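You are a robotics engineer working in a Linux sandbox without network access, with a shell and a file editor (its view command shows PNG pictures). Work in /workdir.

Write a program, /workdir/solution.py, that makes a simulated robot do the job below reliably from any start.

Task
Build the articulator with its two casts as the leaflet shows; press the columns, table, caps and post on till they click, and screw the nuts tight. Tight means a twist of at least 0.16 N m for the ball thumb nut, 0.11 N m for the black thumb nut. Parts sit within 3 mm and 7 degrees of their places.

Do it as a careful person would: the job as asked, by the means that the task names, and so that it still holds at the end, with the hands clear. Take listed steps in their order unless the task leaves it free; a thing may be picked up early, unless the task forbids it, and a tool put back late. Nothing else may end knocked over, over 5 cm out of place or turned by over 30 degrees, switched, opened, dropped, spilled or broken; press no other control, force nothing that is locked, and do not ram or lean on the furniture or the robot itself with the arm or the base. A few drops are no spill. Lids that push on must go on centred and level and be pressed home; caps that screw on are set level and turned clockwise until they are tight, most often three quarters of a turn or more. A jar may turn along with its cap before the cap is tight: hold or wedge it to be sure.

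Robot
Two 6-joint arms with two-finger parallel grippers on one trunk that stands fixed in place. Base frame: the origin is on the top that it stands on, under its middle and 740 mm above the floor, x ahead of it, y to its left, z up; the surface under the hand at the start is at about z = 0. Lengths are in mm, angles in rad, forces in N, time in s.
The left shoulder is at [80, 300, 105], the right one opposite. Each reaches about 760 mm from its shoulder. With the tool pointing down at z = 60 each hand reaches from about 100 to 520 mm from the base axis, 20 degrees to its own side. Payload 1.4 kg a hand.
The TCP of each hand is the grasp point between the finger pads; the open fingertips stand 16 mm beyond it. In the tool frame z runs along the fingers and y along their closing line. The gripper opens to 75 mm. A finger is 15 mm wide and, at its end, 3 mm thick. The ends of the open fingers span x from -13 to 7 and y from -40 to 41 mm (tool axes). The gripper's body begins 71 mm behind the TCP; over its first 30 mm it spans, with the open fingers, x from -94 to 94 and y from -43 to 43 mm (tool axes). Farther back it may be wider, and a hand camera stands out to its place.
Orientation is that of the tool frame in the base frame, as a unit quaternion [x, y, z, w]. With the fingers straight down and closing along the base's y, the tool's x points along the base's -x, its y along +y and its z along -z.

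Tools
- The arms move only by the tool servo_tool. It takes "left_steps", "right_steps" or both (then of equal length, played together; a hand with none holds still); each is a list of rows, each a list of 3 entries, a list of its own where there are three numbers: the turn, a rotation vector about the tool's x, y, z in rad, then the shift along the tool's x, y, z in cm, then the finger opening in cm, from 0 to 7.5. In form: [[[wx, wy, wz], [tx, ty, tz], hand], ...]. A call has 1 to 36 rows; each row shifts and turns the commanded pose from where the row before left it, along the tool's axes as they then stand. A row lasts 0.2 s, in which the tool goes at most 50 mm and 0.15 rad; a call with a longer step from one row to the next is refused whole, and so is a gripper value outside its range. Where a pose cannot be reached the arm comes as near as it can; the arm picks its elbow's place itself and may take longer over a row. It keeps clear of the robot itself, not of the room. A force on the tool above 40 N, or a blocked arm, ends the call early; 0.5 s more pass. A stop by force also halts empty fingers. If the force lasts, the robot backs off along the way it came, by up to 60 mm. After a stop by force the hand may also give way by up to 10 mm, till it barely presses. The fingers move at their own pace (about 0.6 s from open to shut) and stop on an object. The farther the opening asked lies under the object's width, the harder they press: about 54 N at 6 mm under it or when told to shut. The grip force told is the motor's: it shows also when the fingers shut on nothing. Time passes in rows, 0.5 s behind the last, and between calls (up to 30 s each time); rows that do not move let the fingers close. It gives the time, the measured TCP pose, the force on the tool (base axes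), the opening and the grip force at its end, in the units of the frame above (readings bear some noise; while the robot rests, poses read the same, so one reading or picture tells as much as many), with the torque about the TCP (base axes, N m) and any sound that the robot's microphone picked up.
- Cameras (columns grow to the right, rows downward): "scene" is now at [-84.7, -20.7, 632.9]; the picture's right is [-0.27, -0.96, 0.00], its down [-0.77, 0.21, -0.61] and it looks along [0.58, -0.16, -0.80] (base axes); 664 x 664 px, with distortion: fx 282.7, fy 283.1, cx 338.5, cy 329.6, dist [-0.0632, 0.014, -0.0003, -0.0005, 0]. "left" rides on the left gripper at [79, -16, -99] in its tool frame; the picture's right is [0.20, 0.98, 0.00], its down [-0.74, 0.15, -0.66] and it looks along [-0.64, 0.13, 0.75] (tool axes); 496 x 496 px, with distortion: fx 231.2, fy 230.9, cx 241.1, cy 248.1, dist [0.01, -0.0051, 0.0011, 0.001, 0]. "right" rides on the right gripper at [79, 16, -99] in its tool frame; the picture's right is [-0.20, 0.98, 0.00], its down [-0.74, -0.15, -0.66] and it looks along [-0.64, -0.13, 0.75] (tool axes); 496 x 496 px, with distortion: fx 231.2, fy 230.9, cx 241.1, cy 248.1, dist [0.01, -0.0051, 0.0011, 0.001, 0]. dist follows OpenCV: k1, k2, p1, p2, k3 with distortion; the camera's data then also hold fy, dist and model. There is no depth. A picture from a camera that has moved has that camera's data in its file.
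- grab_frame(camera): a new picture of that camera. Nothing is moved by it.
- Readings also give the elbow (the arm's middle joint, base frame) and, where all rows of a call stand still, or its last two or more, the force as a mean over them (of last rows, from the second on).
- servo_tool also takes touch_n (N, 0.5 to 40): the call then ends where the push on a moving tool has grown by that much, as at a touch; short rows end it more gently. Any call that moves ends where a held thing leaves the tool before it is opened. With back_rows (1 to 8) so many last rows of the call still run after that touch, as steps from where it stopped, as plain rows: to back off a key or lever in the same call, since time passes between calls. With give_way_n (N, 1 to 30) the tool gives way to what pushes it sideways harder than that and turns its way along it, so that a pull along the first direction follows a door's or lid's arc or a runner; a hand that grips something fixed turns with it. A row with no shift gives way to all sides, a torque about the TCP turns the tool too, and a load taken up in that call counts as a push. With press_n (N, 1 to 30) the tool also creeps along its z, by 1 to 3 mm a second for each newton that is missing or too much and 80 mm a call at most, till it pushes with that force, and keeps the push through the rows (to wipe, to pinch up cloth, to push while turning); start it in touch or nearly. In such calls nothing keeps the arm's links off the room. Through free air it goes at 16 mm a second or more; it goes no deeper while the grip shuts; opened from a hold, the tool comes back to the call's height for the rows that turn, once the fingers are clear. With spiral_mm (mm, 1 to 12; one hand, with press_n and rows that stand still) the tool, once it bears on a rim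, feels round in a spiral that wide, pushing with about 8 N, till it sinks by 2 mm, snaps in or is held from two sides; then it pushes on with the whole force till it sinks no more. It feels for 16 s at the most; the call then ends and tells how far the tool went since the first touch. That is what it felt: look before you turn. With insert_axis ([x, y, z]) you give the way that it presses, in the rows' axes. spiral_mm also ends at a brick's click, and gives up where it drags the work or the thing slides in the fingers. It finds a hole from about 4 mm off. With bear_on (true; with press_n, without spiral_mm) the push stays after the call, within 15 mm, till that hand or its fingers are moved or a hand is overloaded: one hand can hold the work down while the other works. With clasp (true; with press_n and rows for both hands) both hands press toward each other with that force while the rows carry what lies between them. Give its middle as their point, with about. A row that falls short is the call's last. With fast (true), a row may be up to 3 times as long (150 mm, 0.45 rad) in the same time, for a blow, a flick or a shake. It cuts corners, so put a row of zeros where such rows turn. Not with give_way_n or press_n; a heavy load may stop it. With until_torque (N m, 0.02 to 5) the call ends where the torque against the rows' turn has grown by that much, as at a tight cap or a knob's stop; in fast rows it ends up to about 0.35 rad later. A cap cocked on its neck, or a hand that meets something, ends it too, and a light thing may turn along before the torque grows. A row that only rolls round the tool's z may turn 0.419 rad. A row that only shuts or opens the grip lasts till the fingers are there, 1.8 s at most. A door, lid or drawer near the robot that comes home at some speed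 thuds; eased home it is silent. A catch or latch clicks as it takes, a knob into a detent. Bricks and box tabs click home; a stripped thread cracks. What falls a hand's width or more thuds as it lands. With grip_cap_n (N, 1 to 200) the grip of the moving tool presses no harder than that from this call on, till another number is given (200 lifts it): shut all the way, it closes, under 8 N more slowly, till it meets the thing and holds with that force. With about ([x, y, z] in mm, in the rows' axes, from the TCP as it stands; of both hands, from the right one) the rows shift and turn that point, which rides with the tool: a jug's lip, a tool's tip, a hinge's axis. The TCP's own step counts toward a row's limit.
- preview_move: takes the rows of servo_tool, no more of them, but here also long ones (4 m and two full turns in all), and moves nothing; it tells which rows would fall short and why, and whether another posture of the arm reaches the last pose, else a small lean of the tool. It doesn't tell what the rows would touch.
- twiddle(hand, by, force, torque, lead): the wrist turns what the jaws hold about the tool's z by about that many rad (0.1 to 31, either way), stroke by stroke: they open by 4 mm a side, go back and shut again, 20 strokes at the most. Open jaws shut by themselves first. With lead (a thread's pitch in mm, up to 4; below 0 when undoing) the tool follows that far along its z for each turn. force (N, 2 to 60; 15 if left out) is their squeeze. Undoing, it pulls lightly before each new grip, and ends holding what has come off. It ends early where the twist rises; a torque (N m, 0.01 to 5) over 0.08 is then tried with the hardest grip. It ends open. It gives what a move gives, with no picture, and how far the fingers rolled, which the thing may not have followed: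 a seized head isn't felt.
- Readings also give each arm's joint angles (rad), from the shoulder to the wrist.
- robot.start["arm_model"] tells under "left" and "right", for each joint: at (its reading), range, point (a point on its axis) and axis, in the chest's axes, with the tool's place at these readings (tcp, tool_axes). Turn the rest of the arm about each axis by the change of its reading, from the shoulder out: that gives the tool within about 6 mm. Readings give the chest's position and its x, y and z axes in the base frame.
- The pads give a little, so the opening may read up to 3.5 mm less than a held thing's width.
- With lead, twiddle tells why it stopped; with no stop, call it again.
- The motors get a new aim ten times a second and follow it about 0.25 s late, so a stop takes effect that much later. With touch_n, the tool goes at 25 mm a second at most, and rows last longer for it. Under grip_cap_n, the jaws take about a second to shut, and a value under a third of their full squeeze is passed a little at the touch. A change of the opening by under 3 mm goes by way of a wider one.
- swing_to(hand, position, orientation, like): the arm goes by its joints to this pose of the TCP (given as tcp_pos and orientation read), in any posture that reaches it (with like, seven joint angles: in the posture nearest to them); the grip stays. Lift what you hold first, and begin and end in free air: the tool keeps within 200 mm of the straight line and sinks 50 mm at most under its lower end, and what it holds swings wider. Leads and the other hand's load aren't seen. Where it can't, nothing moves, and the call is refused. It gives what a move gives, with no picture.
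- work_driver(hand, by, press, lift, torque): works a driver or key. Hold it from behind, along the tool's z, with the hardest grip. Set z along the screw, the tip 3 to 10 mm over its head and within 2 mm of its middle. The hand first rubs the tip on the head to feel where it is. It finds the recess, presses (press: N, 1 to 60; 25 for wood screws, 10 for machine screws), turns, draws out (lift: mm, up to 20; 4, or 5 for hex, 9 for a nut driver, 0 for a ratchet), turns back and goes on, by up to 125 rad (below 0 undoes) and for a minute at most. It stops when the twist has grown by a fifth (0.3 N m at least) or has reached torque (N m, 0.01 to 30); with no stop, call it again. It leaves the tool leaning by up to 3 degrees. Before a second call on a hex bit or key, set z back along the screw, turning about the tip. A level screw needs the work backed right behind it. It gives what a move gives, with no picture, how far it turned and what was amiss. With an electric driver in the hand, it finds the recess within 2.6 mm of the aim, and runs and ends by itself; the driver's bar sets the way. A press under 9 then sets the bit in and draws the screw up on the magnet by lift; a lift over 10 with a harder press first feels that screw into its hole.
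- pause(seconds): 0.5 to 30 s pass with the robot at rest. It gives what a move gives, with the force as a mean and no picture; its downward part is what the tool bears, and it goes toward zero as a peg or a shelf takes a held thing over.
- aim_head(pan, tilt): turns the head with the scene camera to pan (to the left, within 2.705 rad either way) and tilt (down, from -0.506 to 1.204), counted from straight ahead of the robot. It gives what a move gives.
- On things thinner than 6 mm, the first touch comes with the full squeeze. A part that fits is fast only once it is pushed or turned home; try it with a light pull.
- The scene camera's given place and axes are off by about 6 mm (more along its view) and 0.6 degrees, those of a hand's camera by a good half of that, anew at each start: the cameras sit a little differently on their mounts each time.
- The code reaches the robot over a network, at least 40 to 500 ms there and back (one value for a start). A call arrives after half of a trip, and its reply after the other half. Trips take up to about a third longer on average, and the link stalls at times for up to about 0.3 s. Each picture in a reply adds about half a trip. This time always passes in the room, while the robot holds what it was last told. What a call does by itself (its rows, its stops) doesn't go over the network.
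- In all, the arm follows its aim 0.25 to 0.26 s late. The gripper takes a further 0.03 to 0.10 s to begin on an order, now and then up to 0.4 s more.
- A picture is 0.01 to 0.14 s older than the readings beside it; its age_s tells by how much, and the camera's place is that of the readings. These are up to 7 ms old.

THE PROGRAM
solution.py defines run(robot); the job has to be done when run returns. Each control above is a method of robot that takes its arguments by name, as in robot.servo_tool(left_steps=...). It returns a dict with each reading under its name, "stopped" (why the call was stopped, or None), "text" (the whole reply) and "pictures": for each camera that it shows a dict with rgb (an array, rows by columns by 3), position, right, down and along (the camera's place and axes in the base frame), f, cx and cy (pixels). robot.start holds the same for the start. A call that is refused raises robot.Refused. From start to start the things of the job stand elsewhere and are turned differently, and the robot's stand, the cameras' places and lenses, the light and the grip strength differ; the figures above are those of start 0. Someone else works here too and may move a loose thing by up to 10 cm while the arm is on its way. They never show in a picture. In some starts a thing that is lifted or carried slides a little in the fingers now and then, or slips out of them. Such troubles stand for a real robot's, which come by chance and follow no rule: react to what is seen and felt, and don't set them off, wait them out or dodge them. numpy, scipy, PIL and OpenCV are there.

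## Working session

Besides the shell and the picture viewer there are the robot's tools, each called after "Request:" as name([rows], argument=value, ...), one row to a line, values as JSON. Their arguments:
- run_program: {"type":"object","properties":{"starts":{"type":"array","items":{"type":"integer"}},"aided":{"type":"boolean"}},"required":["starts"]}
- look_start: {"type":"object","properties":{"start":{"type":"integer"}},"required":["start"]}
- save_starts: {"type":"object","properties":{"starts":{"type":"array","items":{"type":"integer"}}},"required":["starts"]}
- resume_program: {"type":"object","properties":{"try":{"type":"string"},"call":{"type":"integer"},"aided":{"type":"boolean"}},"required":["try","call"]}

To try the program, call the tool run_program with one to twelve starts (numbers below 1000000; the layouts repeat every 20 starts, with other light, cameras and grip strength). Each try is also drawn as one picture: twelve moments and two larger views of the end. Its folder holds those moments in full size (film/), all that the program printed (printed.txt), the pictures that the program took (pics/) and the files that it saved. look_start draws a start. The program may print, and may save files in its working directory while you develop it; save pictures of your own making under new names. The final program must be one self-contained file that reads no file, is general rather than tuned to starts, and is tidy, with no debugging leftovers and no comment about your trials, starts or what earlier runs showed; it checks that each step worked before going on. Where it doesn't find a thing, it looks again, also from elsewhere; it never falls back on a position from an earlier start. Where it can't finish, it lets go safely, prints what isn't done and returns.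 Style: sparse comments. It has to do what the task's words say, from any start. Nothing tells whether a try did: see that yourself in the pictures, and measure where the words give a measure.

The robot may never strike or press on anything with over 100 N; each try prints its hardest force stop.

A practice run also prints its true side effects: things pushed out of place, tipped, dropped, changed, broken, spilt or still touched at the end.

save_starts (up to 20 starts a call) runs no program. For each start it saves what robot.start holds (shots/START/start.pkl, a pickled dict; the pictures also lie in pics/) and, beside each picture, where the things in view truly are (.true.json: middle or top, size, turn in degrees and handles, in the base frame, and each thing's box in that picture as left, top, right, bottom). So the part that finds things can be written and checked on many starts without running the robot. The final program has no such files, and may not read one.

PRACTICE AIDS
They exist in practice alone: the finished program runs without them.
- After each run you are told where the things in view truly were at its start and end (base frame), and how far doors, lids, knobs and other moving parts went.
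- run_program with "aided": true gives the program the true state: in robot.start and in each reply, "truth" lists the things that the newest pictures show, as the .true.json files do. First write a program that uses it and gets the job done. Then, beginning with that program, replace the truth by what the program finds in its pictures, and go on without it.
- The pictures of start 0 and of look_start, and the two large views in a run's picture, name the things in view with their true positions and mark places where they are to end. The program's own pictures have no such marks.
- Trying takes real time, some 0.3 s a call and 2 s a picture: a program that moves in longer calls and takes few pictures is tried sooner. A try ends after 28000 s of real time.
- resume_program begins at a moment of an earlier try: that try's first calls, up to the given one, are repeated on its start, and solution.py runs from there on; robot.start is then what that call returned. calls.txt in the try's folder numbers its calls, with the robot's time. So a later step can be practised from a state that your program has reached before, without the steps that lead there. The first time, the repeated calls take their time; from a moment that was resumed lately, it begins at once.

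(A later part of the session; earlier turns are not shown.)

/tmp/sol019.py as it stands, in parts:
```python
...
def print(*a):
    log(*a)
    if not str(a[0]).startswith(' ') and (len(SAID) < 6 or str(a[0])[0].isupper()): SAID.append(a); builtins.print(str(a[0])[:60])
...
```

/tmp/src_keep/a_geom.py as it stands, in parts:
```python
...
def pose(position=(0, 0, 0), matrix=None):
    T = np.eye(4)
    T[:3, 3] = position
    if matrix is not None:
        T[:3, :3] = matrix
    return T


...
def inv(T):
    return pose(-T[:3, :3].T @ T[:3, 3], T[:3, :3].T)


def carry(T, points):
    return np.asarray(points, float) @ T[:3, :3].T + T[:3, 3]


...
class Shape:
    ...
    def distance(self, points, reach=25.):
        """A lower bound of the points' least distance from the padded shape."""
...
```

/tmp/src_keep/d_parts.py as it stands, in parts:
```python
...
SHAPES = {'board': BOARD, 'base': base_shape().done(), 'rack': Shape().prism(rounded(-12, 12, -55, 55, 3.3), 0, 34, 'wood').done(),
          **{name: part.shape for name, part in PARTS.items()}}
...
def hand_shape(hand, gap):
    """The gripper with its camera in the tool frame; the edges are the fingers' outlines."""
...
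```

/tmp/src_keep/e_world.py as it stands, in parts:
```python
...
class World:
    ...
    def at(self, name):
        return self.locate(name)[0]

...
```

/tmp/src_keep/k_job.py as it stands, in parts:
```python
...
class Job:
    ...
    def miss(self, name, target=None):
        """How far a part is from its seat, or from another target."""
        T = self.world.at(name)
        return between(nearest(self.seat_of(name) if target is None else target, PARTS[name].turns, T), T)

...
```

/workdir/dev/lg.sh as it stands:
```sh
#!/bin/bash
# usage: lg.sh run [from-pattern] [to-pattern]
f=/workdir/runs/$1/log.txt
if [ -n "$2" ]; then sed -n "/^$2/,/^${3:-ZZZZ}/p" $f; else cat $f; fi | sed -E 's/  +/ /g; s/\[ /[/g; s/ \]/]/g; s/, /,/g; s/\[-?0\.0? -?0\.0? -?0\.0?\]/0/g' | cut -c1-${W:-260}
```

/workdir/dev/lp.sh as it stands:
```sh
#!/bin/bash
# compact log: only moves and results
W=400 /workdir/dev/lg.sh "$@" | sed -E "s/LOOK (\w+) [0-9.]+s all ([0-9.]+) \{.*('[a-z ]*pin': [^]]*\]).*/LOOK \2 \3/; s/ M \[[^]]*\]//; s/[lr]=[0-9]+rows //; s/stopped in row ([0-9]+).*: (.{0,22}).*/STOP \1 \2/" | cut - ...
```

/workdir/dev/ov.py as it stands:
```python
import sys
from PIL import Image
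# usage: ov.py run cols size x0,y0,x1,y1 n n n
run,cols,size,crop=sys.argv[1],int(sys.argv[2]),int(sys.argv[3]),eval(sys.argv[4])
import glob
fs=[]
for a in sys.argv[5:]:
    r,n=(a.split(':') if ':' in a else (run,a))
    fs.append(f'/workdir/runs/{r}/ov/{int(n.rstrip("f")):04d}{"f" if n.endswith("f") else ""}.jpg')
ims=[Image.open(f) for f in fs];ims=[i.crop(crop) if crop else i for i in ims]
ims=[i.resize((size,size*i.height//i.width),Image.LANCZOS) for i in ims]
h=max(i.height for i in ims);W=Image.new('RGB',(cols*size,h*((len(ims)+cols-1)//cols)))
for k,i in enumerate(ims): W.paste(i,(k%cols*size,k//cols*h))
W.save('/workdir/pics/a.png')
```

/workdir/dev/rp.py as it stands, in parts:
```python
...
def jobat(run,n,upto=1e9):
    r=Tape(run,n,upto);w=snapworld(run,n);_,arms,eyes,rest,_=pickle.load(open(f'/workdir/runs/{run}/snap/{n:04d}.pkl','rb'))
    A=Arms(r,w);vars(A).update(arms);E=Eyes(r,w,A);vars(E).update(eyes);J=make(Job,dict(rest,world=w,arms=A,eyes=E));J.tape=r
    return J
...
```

```bash
cd /workdir; W=150 dev/lp.sh 020_start71 "ADD wax bite" "ADD upper cast" | grep -v LOOK | head -130
```

```text
ADD wax bite
SNAP 233
 plan 0.2s left c0.39 grip0 pitch 0 slant 0 yaw 21
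234 t495 [-265.1 -218.4 -3.4] [-0.1 0.2 -0.31] g71 -> [309.6,-391.9,218.8] F [3.6,-0.8,3.5] gap 70.5 0.1
235 t498 [112.8 -299.3 159.3] [0.03 0.38 0.02] g30 -> [332.9,75.0,68.7] F [0.0,-0.4,2.5] gap 29.2 0.0
237 t500 [-0.4 0.3 35.9] [-0. 0. -0.01] g30 -> [334.2,74.1,33.8] F [-1.3,0.1,1.6] gap 29.2 0.0
239 t501 [-0. 0.7 6.] 0 g30 -> [333.9,74.9,27.1] F [-0.3,-1.0,1.9] gap 29.2 0.1
240 t502 0 0 g0 grip_cap_n=200 -> [334.1,74.8,25.6] F [2.6,-2.6,-0.4] gap 14.9 59.2
241 t503 [-0.2 -0.2 -13.5] 0 g0 -> [334.1,75.0,37.5] F [1.6,-1.2,-2.5] gap 14.9 59.0
242 t508 [118.5 -110.6 -70.1] [0.03 0. -0.01] g0 -> [254.0,-68.0,119.1] F [-4.5,6.3,-2.6] gap 14.9 58.4
244 t510 [1.2 -0.8 15.4] 0 g0 -> [254.4,-70.2,101.9] F [4.4,-6.3,2.0] gap 14.9 58.7
 off [1.06 0.75 -1.94] [0.3 0.01 0.42] in hand [14.07 -15.39 16.36]
246 t512 [0.6 0.3 13.9] 0 g0 touch_n=14 -> [254.7,-70.2,99.9] F [-5.0,5.8,-0.3] gap 14.9 59.2 STOP 7 the force on the tool 
 seen [1.09 0.58 7.83] [0.15 -0.74 -0.01]
248 t514 [-0.4 0.9 11.9] 0 g0 touch_n=14 -> [255.0,-69.9,99.8] F [-4.9,5.3,-0.7] gap 14.9 59.2 STOP 5 the force on the tool 
 seen [0.89 0.57 7.81] [0.06 -0.79 0.02]
250 t516 [-0.6 0.8 11.8] 0 g0 touch_n=14 -> [255.0,-70.0,100.1] F [-5.2,5.7,-0.5] gap 14.9 58.8 STOP 4 the force on the tool 
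 seen [0.7 0.18 8.27] [-0.21 -0.58 0.1]
252 t518 [-0.1 0.9 12.2] 0 g0 touch_n=14 -> [254.9,-70.0,100.2] F [-4.8,5.2,-0.5] gap 14.9 59.4 STOP 5 the force on the tool 
 seen [0.64 0.18 8.52] [-0.35 -0.51 0.17]
254 t520 [0.3 -0.2 -2.8] 0 g0 -> [254.8,-69.5,103.4] F [0.6,-2.0,1.8] gap 14.9 58.9
 off [0.91 0.89 0.41] [-0.2 -0.48 0.23] in hand [14.01 -15.38 16.37]
256 t522 [0.7 0.5 15.3] 0 g0 touch_n=14 -> [254.3,-68.7,100.4] F [-3.9,4.6,-1.0] gap 14.9 58.7 STOP 6 the force on the tool 
 seen [-0.11 1.31 8.58] [0.06 -0.23 -0.03]
258 t524 [0.1 0.5 12.4] 0 g0 touch_n=14 -> [254.2,-68.4,100.0] F [-3.7,6.1,-1.4] gap 14.9 58.6 STOP 6 the force on the tool 
 seen [-0.21 1.62 8.22] [0.16 -0.3 -0.04]
260 t526 [-0.1 0.7 12.1] 0 g0 touch_n=14 -> [254.3,-68.3,100.0] F [-4.4,4.2,-0.6] gap 14.9 58.7 STOP 5 the force on the tool 
 seen [-0.12 1.51 8.39] [-0.22 -0.38 0.01]
262 t528 [-0.3 0.7 12.1] 0 g0 touch_n=14 -> [254.0,-67.9,100.4] F [-4.4,5.6,-1.8] gap 14.9 58.6 STOP 4 the force on the tool 
 seen [-0.45 2.36 8.51] [0.05 0.01 0.1]
264 t530 [1.5 -1.3 -2.3] 0 g0 -> [253.7,-70.2,102.4] F [1.6,-3.1,2.3] gap 14.9 59.2
 off [1.94 2.94 -1.05] [0.24 -0. 0.13] in hand [14.02 -15.37 16.33]
266 t532 [2.4 -1.3 -0.7] 0 g0 -> [252.3,-72.6,102.5] F [5.3,-8.0,2.2] gap 14.9 58.4
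 off [0.5 0.36 -2.06] [0. 0.08 0.13] in hand [14.02 -15.37 16.35]
268 t534 [0.6 0.5 14.2] 0 g0 touch_n=14 -> [252.7,-71.9,99.2] F [-5.3,6.9,-1.7] gap 14.9 58.8 STOP 6 the force on the tool 
 seen [-0.64 -1.21 7.49] [-0.26 -0.63 -0.01]
270 t536 [0. 0.9 11.1] 0 g0 touch_n=14 -> [251.8,-72.2,99.3] F [-3.6,5.5,-1.1] gap 14.9 58.5 STOP 5 the force on the tool 
 seen [-0.72 -0.94 7.29] [0.02 -0.63 -0.06]
272 t538 [0.1 0.4 11.2] 0 g0 touch_n=14 -> [251.7,-72.1,99.2] F [-4.7,7.5,-2.3] gap 14.9 59.0 STOP 5 the force on the tool 
 seen [-0.87 -0.77 7.12] [-0.03 -0.77 -0.07]
274 t540 [0. 0.7 11.2] 0 g0 touch_n=14 -> [251.7,-72.5,99.0] F [-5.2,8.0,-1.0] gap 14.9 58.9 STOP 5 the force on the tool 
 seen [-1.51 -1.7 7.21] [-0.39 -0.58 -0.15]
276 t542 [-4.7 1.4 -4.] 0 g0 -> [255.6,-69.7,103.0] F [0.1,-0.4,2.9] gap 14.9 59.1
 off [-0.07 0.49 0.06] [-0.22 -0.39 -0.02] in hand [14. -15.38 16.39]
278 t544 [0. 0.5 15.2] 0 g0 touch_n=14 -> [255.5,-69.4,100.9] F [-4.1,4.9,-0.8] gap 14.8 59.0 STOP 7 the force on the tool 
 seen [0.94 0.72 9.19] [-0.45 -0.56 -0.03]
280 t546 [-0.3 1.1 13.] 0 g0 touch_n=14 -> [255.1,-69.1,100.9] F [-4.7,6.9,-1.1] gap 14.8 59.0 STOP 5 the force on the tool 
 seen [0.45 1.01 9.27] [-0.19 -0.17 0.]
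282 t548 [-0.1 0.8 13.2] 0 g0 touch_n=14 -> [255.2,-69.1,101.0] F [-4.3,4.5,-0.1] gap 14.8 59.1 STOP 5 the force on the tool 
 seen [0.41 0.95 9.47] [-0.41 -0.13 0.07]
284 t550 [-0.2 0.8 13.3] 0 g0 touch_n=14 -> [255.0,-69.3,101.3] F [-5.4,4.6,-0.8] gap 14.9 59.2 STOP 4 the force on the tool 
 seen [0.19 0.61 9.78] [-0.64 -0.03 0.15]
286 t552 [0.7 -2. -1.2] 0 g0 -> [255.4,-71.0,102.4] F [4.5,-6.5,5.2] gap 14.8 59.2
 off [-0.33 1.18 -0.6] [-0.17 0.27 0.16] in hand [13.96 -15.38 16.38]
288 t554 [0.2 0.1 14.5] 0 g0 touch_n=14 -> [254.8,-70.8,101.1] F [-5.3,7.2,-1.0] gap 14.9 59.5 STOP 7 the force on the tool 
 seen [1.12 -0.18 9.54] [-0.13 -0.18 0.09]
290 t556 [0.4 0.7 13.2] 0 g0 touch_n=14 -> [254.4,-70.9,101.1] F [-4.0,6.3,-0.8] gap 14.8 58.8 STOP 5 the force on the tool 
 seen [1.01 -0.16 9.36] [-0.25 -0.41 0.06]
292 t558 [0.4 0.5 13.3] 0 g0 touch_n=14 -> [254.3,-70.6,101.1] F [-3.7,6.1,-2.6] gap 14.8 59.1 STOP 5 the force on the tool 
 seen [0.64 -0.02 9.27] [-0.03 -0.17 0.05]
294 t560 [-0.4 1. 13.2] 0 g0 touch_n=14 -> [254.6,-70.0,101.1] F [-4.5,5.4,-0.8] gap 14.8 59.3 STOP 5 the force on the tool 
 seen [0.4 0.3 9.29] [-0.1 -0.24 0.01]
296 t562 [-0.3 2.6 -2.] 0 g0 -> [254.4,-68.9,101.1] F [1.9,-5.6,2.3] gap 14.8 59.2
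 off [-0.47 1.2 -2.24] [0.21 -0.05 0.03] in hand [13.95 -15.39 16.41]
298 t564 [0.2 -0. 13.6] 0 g0 touch_n=14 -> [254.6,-69.2,100.6] F [-5.2,6.1,-1.4] gap 14.8 59.0 STOP 6 the force on the tool 
 seen [0.15 0.73 9.05] [-0.72 -0.43 0.01]
300 t566 [-0.1 0.7 12.6] 0 g0 touch_n=14 -> [254.4,-69.0,100.7] F [-1.8,2.8,-0.5] gap 14.8 58.9 STOP 5 the force on the tool 
 seen [-0.13 0.89 9.09] [-0.6 -0.28 0.02]
302 t568 [0.1 0.9 12.8] 0 g0 touch_n=14 -> [254.0,-68.9,101.1] F [-3.4,5.7,-1.5] gap 14.8 58.5 STOP 5 the force on the tool 
 seen [-0.54 1.04 9.58] [-0.46 0.18 0.06]
304 t570 [-0.4 0.6 13.4] 0 g0 touch_n=14 -> [254.1,-69.0,100.9] F [-5.4,5.4,-1.0] gap 14.8 59.2 STOP 5 the force on the tool 
 seen [-0.47 0.96 9.55] [-0.59 0.08 0.07]
306 t571 [0.2 0.9 -12.] [0.01 0. -0.] g0 -> [254.6,-67.0,109.9] F [3.9,-6.5,1.7] gap 14.8 59.2
the wax bite does not go on
ADD wax bite
SNAP 306
307 t572 [0.6 -2.4 -5.8] [-0.01 -0.01 0.] g0 -> [255.0,-69.4,118.1] F [-4.2,7.5,-3.8] gap 14.8 59.3
309 t574 [1.9 0.4 15.] 0 g0 -> [252.9,-70.4,102.8] F [1.3,-1.0,1.5] gap 14.8 59.2
 off [-0.01 0.64 0.07] [0.13 0.36 0.07] in hand [13.94 -15.4 16.36]
311 t576 [0.2 0.3 14.8] 0 g0 touch_n=14 -> [253.6,-69.8,100.0] F [-3.7,5.8,-1.2] gap 14.8 59.4 STOP 6 the force on the tool 
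 seen [0.34 1.06 8.26] [0.05 -0.59 -0.24]
313 t578 [-0.7 0.9 12.2] 0 g0 touch_n=14 -> [254.2,-69.2,100.2] F [-6.5,8.0,-2.6] gap 14.8 59.2 STOP 5 the force on the tool 
 seen [0.03 1.3 8.18] [0.12 -0.53 -0.24]
315 t580 [-0.6 0.8 12.3] 0 g0 touch_n=14 -> [254.2,-69.0,100.2] F [-4.8,7.2,-0.9] gap 14.9 59.3 STOP 5 the force on the tool 
 seen [-0.08 1.46 8.25] [0.02 -0.48 -0.2]
317 t582 [-0.5 0.9 12.4] 0 g0 touch_n=14 -> [254.4,-68.8,100.5] F [-4.3,6.2,-0.8] gap 14.8 59.1 STOP 5 the force on the tool 
 seen [-0.18 1.4 8.48] [-0.12 -0.41 -0.16]
319 t584 [-0.2 -0.7 -2.3] 0 g0 -> [255.1,-69.8,102.9] F [-0.8,-1.0,1.8] gap 14.8 59.5
 off [0.55 1.39 -0.27] [0.02 -0.36 -0.14] in hand [13.94 -15.38 16.41]
321 t586 [0.7 0.1 14.9] 0 g0 touch_n=14 -> [254.3,-69.7,100.5] F [-3.9,6.0,-1.2] gap 14.8 58.9 STOP 5 the force on the tool 
 seen [0.24 0.65 8.73] [0.12 -0.26 -0.16]
323 t588 [0.3 0.5 12.6] 0 g0 touch_n=14 -> [254.4,-69.4,100.3] F [-4.0,5.9,-1.3] gap 14.8 59.0 STOP 5 the force on the tool 
 seen [0.08 0.81 8.53] [0.07 -0.32 -0.19]
325 t590 [-0.2 0.9 12.4] 0 g0 touch_n=14 -> [254.4,-69.1,100.4] F [-5.1,6.4,-0.8] gap 14.8 59.2 STOP 5 the force on the tool 
 seen [0.03 1.12 8.68] [0.04 -0.21 -0.12]
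327 t592 [-0.2 0.9 12.7] 0 g0 touch_n=14 -> [254.0,-68.8,100.6] F [-4.7,5.4,-1.2] gap 14.8 58.4 STOP 5 the force on the tool 
 seen [-0.33 1.51 8.86] [-0.04 -0.3 -0.1]
329 t594 [2.3 -0.5 -2.2] 0 g0 -> [253.2,-70.6,102.7] F [0.2,-0.1,1.6] gap 14.8 58.9
 off [2.16 2.66 -0.32] [0.19 -0.07 -0.03] in hand [13.94 -15.38 16.41]
331 t596 [2.6 -0.4 15.] 0 g0 touch_n=14 -> [252.2,-71.6,99.4] F [-1.9,5.0,-0.3] gap 14.9 59.3 STOP 7 the force on the tool 
 seen [-0.65 -0.4 7.84] [-0.49 -0.3 0.]
333 t598 [0.3 0.5 11.5] [-0. -0.01 0.] g0 touch_n=14 -> [251.6,-71.1,98.9] F [-3.2,6.1,-0.4] gap 14.9 58.8 STOP 5 the force on the tool 
 seen [-0.89 0.14 6.98] [-0.11 -0.63 -0.17]
335 t600 [0.3 0.5 11.] 0 g0 touch_n=14 -> [251.7,-71.4,98.4] F [-4.2,6.8,-1.7] gap 14.8 59.3 STOP 5 the force on the tool 
 seen [-1.36 -0.48 6.6] [-0.09 -0.64 -0.05]
337 t602 [-0.7 0.6 10.7] 0 g0 touch_n=14 -> [251.6,-71.5,98.6] F [-2.3,4.4,0.1] gap 14.9 59.4 STOP 4 the force on the tool 
 seen [-1.51 -0.58 6.76] [-0.09 -0.53 0.05]
339 t604 [-4.9 0.8 -4.1] 0 g0 -> [255.8,-69.5,102.2] F [1.4,-3.2,2.0] gap 14.8 59.1
 off [-1. 1.08 -0.74] [-0.04 -0.13 0.07] in hand [14.25 -15.51 16.07]
341 t606 [-0.3 -0. 14.5] 0 g0 touch_n=14 -> [255.9,-69.8,100.5] F [-5.8,6.7,-1.4] gap 14.8 59.2 STOP 5 the force on the tool 
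 seen [1.2 0.25 8.96] [-0.23 -0.37 0.]
343 t608 [-0. 0.8 12.8] 0 g0 touch_n=14 -> [255.2,-69.3,100.3] F [-5.9,7.0,-2.9] gap 14.9 58.9 STOP 5 the force on the tool 
 seen [0.52 1.04 8.61] [0.22 -0.19 -0.03]
345 t609 [-0. 0.8 12.5] 0 g0 touch_n=14 -> [255.6,-69.0,100.6] F [-6.1,6.4,0.0] gap 14.8 59.3 STOP 5 the force on the tool 
 seen [0.9 1.12 8.93] [-0.21 -0.37 0.04]
347 t611 [-0.1 0.9 13.2] 0 g0 touch_n=14 -> [255.4,-68.3,100.6] F [-5.3,6.0,-0.7] gap 14.8 59.1 STOP 5 the force on the tool 
 seen [0.58 1.55 9.03] [-0.05 -0.24 0.09]
349 t613 [1.3 -3.2 -1.9] 0 g0 -> [256.4,-72.8,102.7] F [0.0,0.9,3.1] gap 14.8 58.9
 off [0.76 1.77 0.1] [0.08 -0.11 0.08] in hand [14.08 -15.46 16.24]
351 t616 [1.3 -0. 15.] 0 g0 touch_n=14 -> [255.7,-72.4,100.7] F [-5.0,6.0,-0.5] gap 14.9 58.9 STOP 7 the force on the tool 
 seen [1.55 -2.03 8.81] [0.09 -0.25 -0.06]
353 t617 [-0.7 0.8 12.8] 0 g0 touch_n=14 -> [255.2,-72.4,100.6] F [-5.1,6.5,-2.1] gap 14.8 59.6 STOP 5 the force on the tool 
 seen [0.59 -2.43 8.73] [-0.25 -0.16 -0.08]
355 t619 [-0.3 0.8 12.7] 0 g0 touch_n=14 -> [255.0,-72.2,100.3] F [-4.7,6.4,-1.9] gap 14.8 58.4 STOP 5 the force on the tool 
 seen [0.47 -2.06 8.68] [-0.12 -0.1 -0.08]
357 t621 [0.1 0.7 12.5] 0 g0 touch_n=14 -> [255.0,-71.8,100.4] F [-5.2,7.8,-0.3] gap 14.8 59.5 STOP 5 the force on the tool 
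 seen [0.46 -1.55 8.76] [-0.06 0.02 -0.03]
359 t623 [-0.1 5.3 -2.5] 0 g0 -> [255.2,-68.1,101.6] F [4.0,-7.4,3.9] gap 14.8 58.9
 off [0.33 1.01 -1.47] [0.13 0.09 0.09] in hand [14.03 -15.46 16.27]
361 t625 [0.8 0.1 14.] 0 g0 touch_n=14 -> [255.5,-68.6,100.7] F [-5.5,6.5,0.2] gap 14.8 59.1 STOP 7 the force on the tool 
```

```bash
cd /workdir; W=150 dev/lp.sh 020_start71 "361 " "ADD upper cast" | grep -v LOOK | tail -42; python3 dev/ov.py 020_start71 3 496 None 247 271 285 020_start62:202 020_start62:204 020_start62:216
```

```text
361 t625 [0.8 0.1 14.] 0 g0 touch_n=14 -> [255.5,-68.6,100.7] F [-5.5,6.5,0.2] gap 14.8 59.1 STOP 7 the force on the tool 
 seen [1. 1.31 9.4] [-0.76 -0.63 0.07]
363 t627 [-0. 0.7 13.1] 0 g0 touch_n=14 -> [255.1,-68.2,101.1] F [-3.2,5.7,-2.4] gap 14.8 59.2 STOP 4 the force on the tool 
 seen [0.38 1.69 9.69] [-0.66 -0.38 0.11]
365 t629 [-0.1 0.7 13.3] 0 g0 touch_n=14 -> [254.8,-68.0,101.0] F [-3.9,5.6,-2.0] gap 14.8 58.8 STOP 5 the force on the tool 
 seen [0.07 1.73 9.62] [-0.55 -0.04 0.17]
367 t631 [-0.2 0.9 13.1] 0 g0 touch_n=14 -> [254.6,-68.0,100.8] F [-4.5,5.9,-1.6] gap 14.8 59.3 STOP 5 the force on the tool 
 seen [-0.14 1.74 9.47] [-0.55 0.02 0.16]
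369 t632 [-0.3 0.7 -12.4] [0.01 0. -0.] g0 -> [255.7,-66.6,111.0] F [3.9,-6.6,1.3] gap 14.8 59.3
the wax bite does not go on
ADD wax bite
SNAP 369
370 t639 [-211.1 247.3 51.8] [-0.06 -0.02 0.03] g0 -> [388.5,231.7,44.7] F [-0.1,-0.2,2.6] gap 14.8 58.9
372 t640 [1. 0.5 13.7] 0 g0 -> [387.9,231.5,31.1] F [-0.7,0.0,1.4] gap 14.8 59.5
 off [0.69 -0.06 0.52] [-0.16 -0.26 -0.32] in hand [14.04 -15.42 16.19]
374 t643 [0.6 0.2 10.4] 0 g0 touch_n=10 -> [387.1,231.8,23.5] F [-1.2,-0.4,2.3] gap 14.8 58.8 STOP 6 the force on the tool 
375 t644 [-0.1 0. -19.6] 0 g24 -> [386.9,233.6,41.2] F [0.3,0.2,-3.4] gap 23.8 0.1
ADD wax bite
SNAP 376
 plan 0.2s left c0.62 grip1 pitch 16 slant 16 yaw -21
377 t647 [-2.4 -39.9 -24.8] [0.08 -0.28 0.7] g30 -> [385.0,191.5,69.0] F [5.6,-1.4,0.9] gap 29.4 0.1
379 t649 [9.8 -0. 34.] [0. -0. 0.01] g30 -> [387.3,192.1,35.6] F [1.0,-0.8,2.6] gap 29.4 0.1
381 t650 [3. 0.8 6.1] 0 g30 -> [386.0,194.0,27.8] F [-5.1,1.7,0.3] gap 29.4 0.0
382 t651 0 0 g0 grip_cap_n=200 -> [386.3,193.8,28.1] F [-0.6,-0.1,0.3] gap 14.6 58.9
383 t652 [-4.6 0.4 -14.5] 0 g0 -> [387.0,193.3,41.2] F [1.0,0.0,-3.3] gap 14.6 58.4
384 t658 [-21.6 -322.9 -67.2] [0.04 -0.02 -0.05] g0 -> [249.8,-107.0,123.3] F [-1.9,5.9,-3.9] gap 14.6 59.0
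386 t660 [2.5 0.9 14.2] 0 g0 -> [251.8,-107.6,108.5] F [2.2,-5.5,2.2] gap 14.6 59.1
 off [-0.95 0.9 -0.34] [0.02 0.01 0.03] in hand [15.63 15.32 15.78]
388 t662 [4.3 -0.5 14.1] 0 g0 touch_n=14 -> [252.5,-108.7,97.9] F [1.3,-4.4,6.4] gap 14.6 59.0
 seen [0.52 -0. 0.56] [-0.43 -0.3 0.12]
390 t665 [-6.6 0.1 -19.3] [0. -0.01 -0.] g24 -> [252.9,-108.3,115.5] F [0.3,1.5,-0.1] gap 23.4 0.0
 ends [-1.01 -0.18 36.41] [0.76 0.68 0.22]
ADD upper cast
```

View /workdir/pics/a.png

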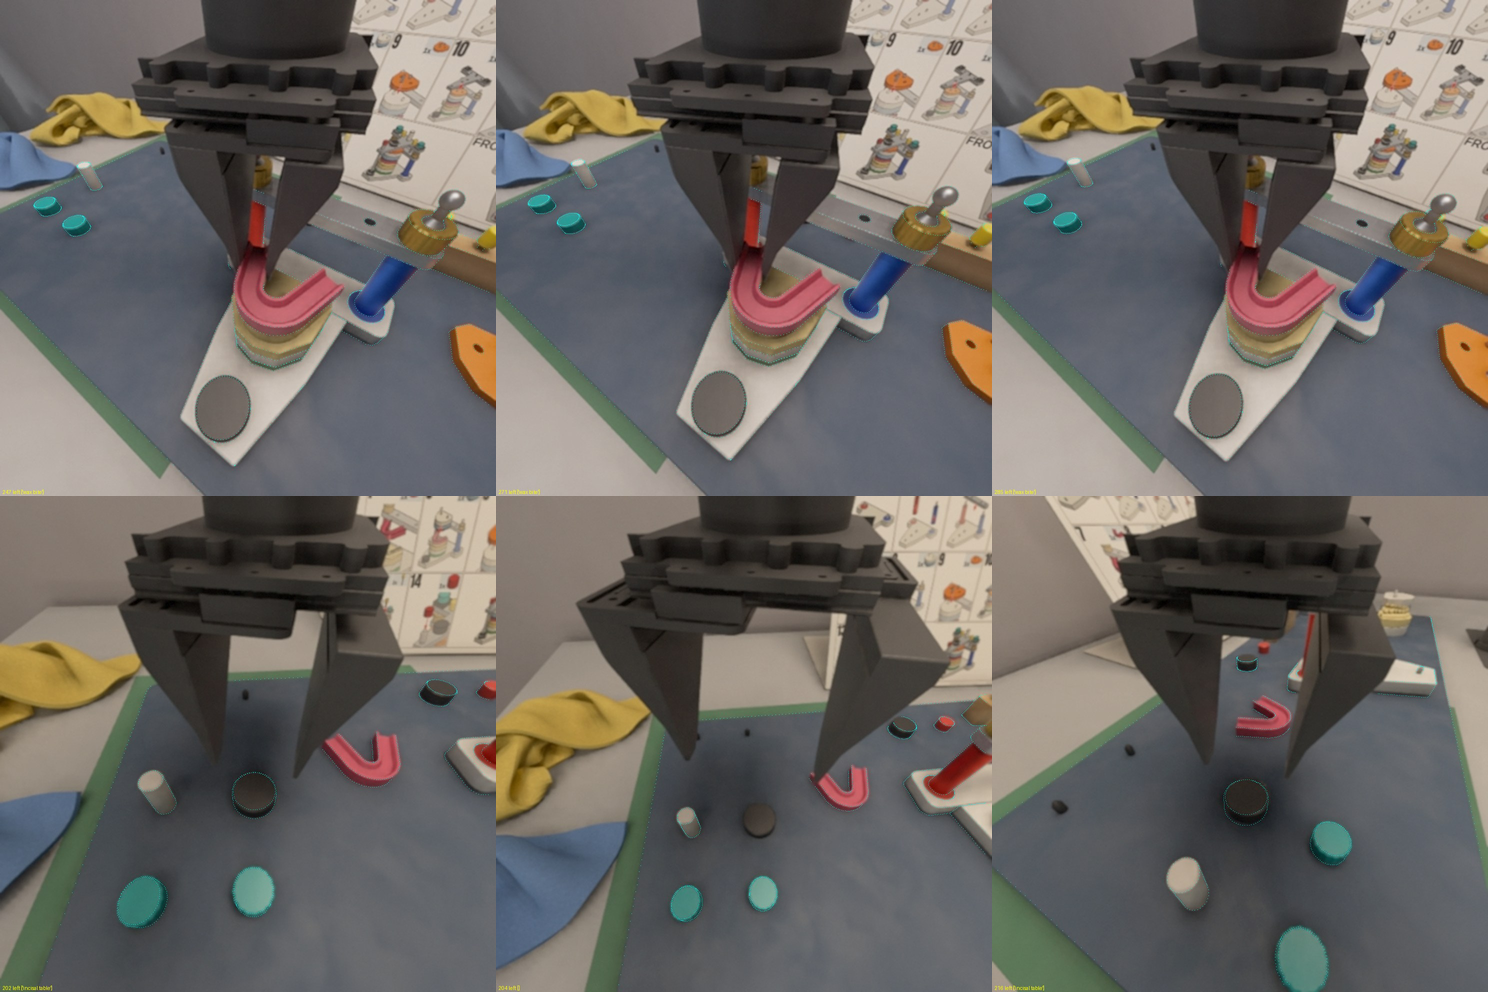

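```bash
cd /workdir; cat > /tmp/q1.py <<'E'
exec(open('/workdir/dev/rp.py').read())
J=jobat('020_start71',306);w=J.world
print(w.at('left')[:3,3], w.nodes['wax bite'].local[:3,3], J.miss('wax bite'))
T=w.at('left');d=J.miss('wax bite')
for h in (9,8,7,4,2.5,0):
    H=pose((-d[0],-d[1],h-d[2]))@T
    sh=hand_shape('left',15)
    out={}
    for n in ('left ball nut','cross bar','red column','lower cast'):
        c=carry(inv(H)@w.at(n),SHAPES[n].cloud); ds=[sh.distance(p[None],60) for p in c]; i=int(np.argmin(ds)); out[n]=(round(ds[i],1),c[i].round(1))
    print(h,out)
print(H[:3,:3].round(2), H[:3,3], w.at('left ball nut')[:3,3])
E
python3 /tmp/q1.py; grep -n -i -E "incisal table|black" runs/020_start62/printed.txt | head; ls runs/020_start62; grep -n -E "ADD (black nut|incisal table)|this is|not where" runs/020_start62/log.txt | head -30; W=170 dev/lg.sh 020_start62 "232 " "ADD lower cast" | head -30
```

```text
[256.86 -59.06 105.15] [ 13.94 -15.38  16.39] [ 0.01  2.7  18.67 -0.01  0.    0.01]
9 {'left ball nut': (np.float64(6.9), array([-61.7,  12.6, -41.7])), 'cross bar': (np.float64(8.9), array([-38.2, -24.7,  -7.6])), 'red column': (np.float64(20.4), array([-62.3,  11.1, -17.5])), 'lower cast': (np.float64(4.7), array([-6.3, -4.7, 21. ]))}
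8 {'left ball nut': (np.float64(6.2), array([-61.7,  12.6, -42.7])), 'cross bar': (np.float64(8.3), array([-38.2, -24.7,  -8.6])), 'red column': (np.float64(20.0), array([-61.1,  14.3, -15.6])), 'lower cast': (np.float64(3.7), array([-6.3, -4.7, 20. ]))}
7 {'left ball nut': (np.float64(5.5), array([-58.3,  11.1, -40.2])), 'cross bar': (np.float64(7.8), array([-38.1, -24.7,  -9.6])), 'red column': (np.float64(19.5), array([-61.1,  14.3, -16.6])), 'lower cast': (np.float64(2.9), array([ 7.5, -4.7, 19.2]))}
4 {'left ball nut': (np.float64(3.4), array([-58.3,  11. , -43.2])), 'cross bar': (np.float64(6.3), array([-38.1, -24.8, -12.5])), 'red column': (np.float64(19.8), array([-62.2,  13.1, -22.5])), 'lower cast': (np.float64(2.6), array([-6.2, -4.9, 16. ]))}
2.5 {'left ball nut': (np.float64(2.4), array([-58.3,  10.9, -44.7])), 'cross bar': (np.float64(5.8), array([-38.1, -24.9, -14. ])), 'red column': (np.float64(18.9), array([-62.2,  13. , -24. ])), 'lower cast': (np.float64(2.6), array([-6.2, -4.9, 14.5]))}
0 {'left ball nut': (np.float64(0.6), array([-58.3,  10.8, -47.2])), 'cross bar': (np.float64(4.7), array([-39.5, -21.3, -16.7])), 'red column': (np.float64(17.4), array([-62.1,  12.9, -26.5])), 'lower cast': (np.float64(2.5), array([-6.2, -5. , 12. ]))}
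[[-0.93 -0.36  0.01]
 [-0.36  0.93 -0.04]
 [ 0.01 -0.04 -1.  ]] [256.86 -61.77  86.48] [311.68 -27.2  104.19]
1:the incisal table is not where it was
2:the incisal table is not where it was
3:the incisal table is not where it was
4:the incisal table is not where it was
5:the incisal table is not where it was
6:the black nut is not where it was
calls.pkl
calls.txt
film
film.png
log.txt
ov
pics
printed.txt
snap
solution.py
273:ADD incisal table
280:the incisal table is not where it was
297:ADD incisal table
304:the incisal table is not where it was
308:ADD incisal table
314:the incisal table is not where it was
318:ADD incisal table
324:the incisal table is not where it was
328:ADD incisal table
334:the incisal table is not where it was
338:ADD incisal table
468:ADD black nut
474:the black nut is not where it was
475:ADD black nut
496:ADD black nut
232 LOOK left 0.2s all 0.85 {'incisal table': [0.8,268.95,0.98,1.0]}
233 t604 l=4rows [-0.6 -1.5 34.8] [0. 0. -0.01] g46 -> [299.2,157.2,33.1] F [-0.2,-0.6,2.2] M [0.01,0.06,-0.04] gap 45.9 0.0
234 LOOK left 0.3s all 0.76 {}
235 t606 l=3rows [-0. -0. 6.1] 0 g46 -> [298.8,157.2,27.0] F [-0.3,-0.2,1.7] M [0.03,0.02,-0.05] gap 45.9 0.0
236 t607 l=1rows 0 0 g0 grip_cap_n=200 -> [298.8,156.9,26.5] F [2.6,-1.4,4.1] M [0.07,-0.06,-0.05] gap 30.6 59.8
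237 t609 l=2rows [0.3 0.3 -14.7] 0 g0 -> [298.5,156.6,39.8] F [1.2,-0.5,-2.5] M [-0.03,-0.06,-0.03] gap 30.6 59.7
238 t616 l=30rows [-35.4 -181.7 -28.] [0.25 -0.04 3.28] g0 -> [203.3,-84.1,81.4] F [0.3,0.5,2.3] M [0.05,-0.03,0.01] gap 30.6 60.2
239 LOOK left 0.3s all 0.84 {'incisal table': [0.81,214.31,0.83,0.69]}
240 t619 l=4rows [-0.6 -1.7 15.1] [0. -0. 0.01] g0 -> [200.9,-82.5,64.5] F [1.8,-5.4,1.8] M [0.02,-0.02,0.02] gap 30.6 60.0
241 LOOK left 0.3s all 0.87 {'incisal table': [0.88,209.67,0.87,0.69]}
 off [2.11 1.38 -1.56] [0.49 0.06 0.] in hand [0.66 0.11 20.08]
242 t622 l=8rows [-1.8 -0.5 18.4] [-0. -0.01 0.] g0 touch_n=14 -> [200.0,-82.6,57.9] F [-0.2,-2.8,1.3] M [0.07,-0.09,0.09] gap 30.6 60.1 stopped in row 8 (left hand): the
243 LOOK left 0.3s all 0.86 {'incisal table': [0.83,209.73,0.85,0.69]}
 seen [0.48 0.57 7.57] [-0.26 -0.18 0.]
244 t628 l=21rows [4.7 0.9 2.7] 0 g0 -> [201.2,-83.0,53.0] F [1.3,-8.5,0.9] M [0.05,-0.05,0.04] gap 30.6 60.0
245 t630 l=5rows [-3.9 -0.3 8.5] 0 g0 touch_n=14 -> [199.1,-84.0,49.3] F [0.8,-5.2,7.3] M [0.24,0.16,0.04] gap 30.6 60.1 heard: snap
 seen [-0.51 -0.68 -1.26] [-0.37 0.44 -0.]
246 t633 l=5rows [-0.6 -0.4 -19.6] [0. -0.01 -0.] g40 -> [199.3,-83.8,62.9] F [0.6,0.6,-2.4] M [0.01,-0.04,-0.02] gap 39.3 0.1
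247 LOOK left 0.2s all 0.86 {'red column': [0.43,65.35,0.39,0.12],'incisal table': [0.88,293.7,0.85,1.0]}
 ends [-117.7 -0.58 17.65] [-0.39 0.38 -119.94]
ADD lower cast
```

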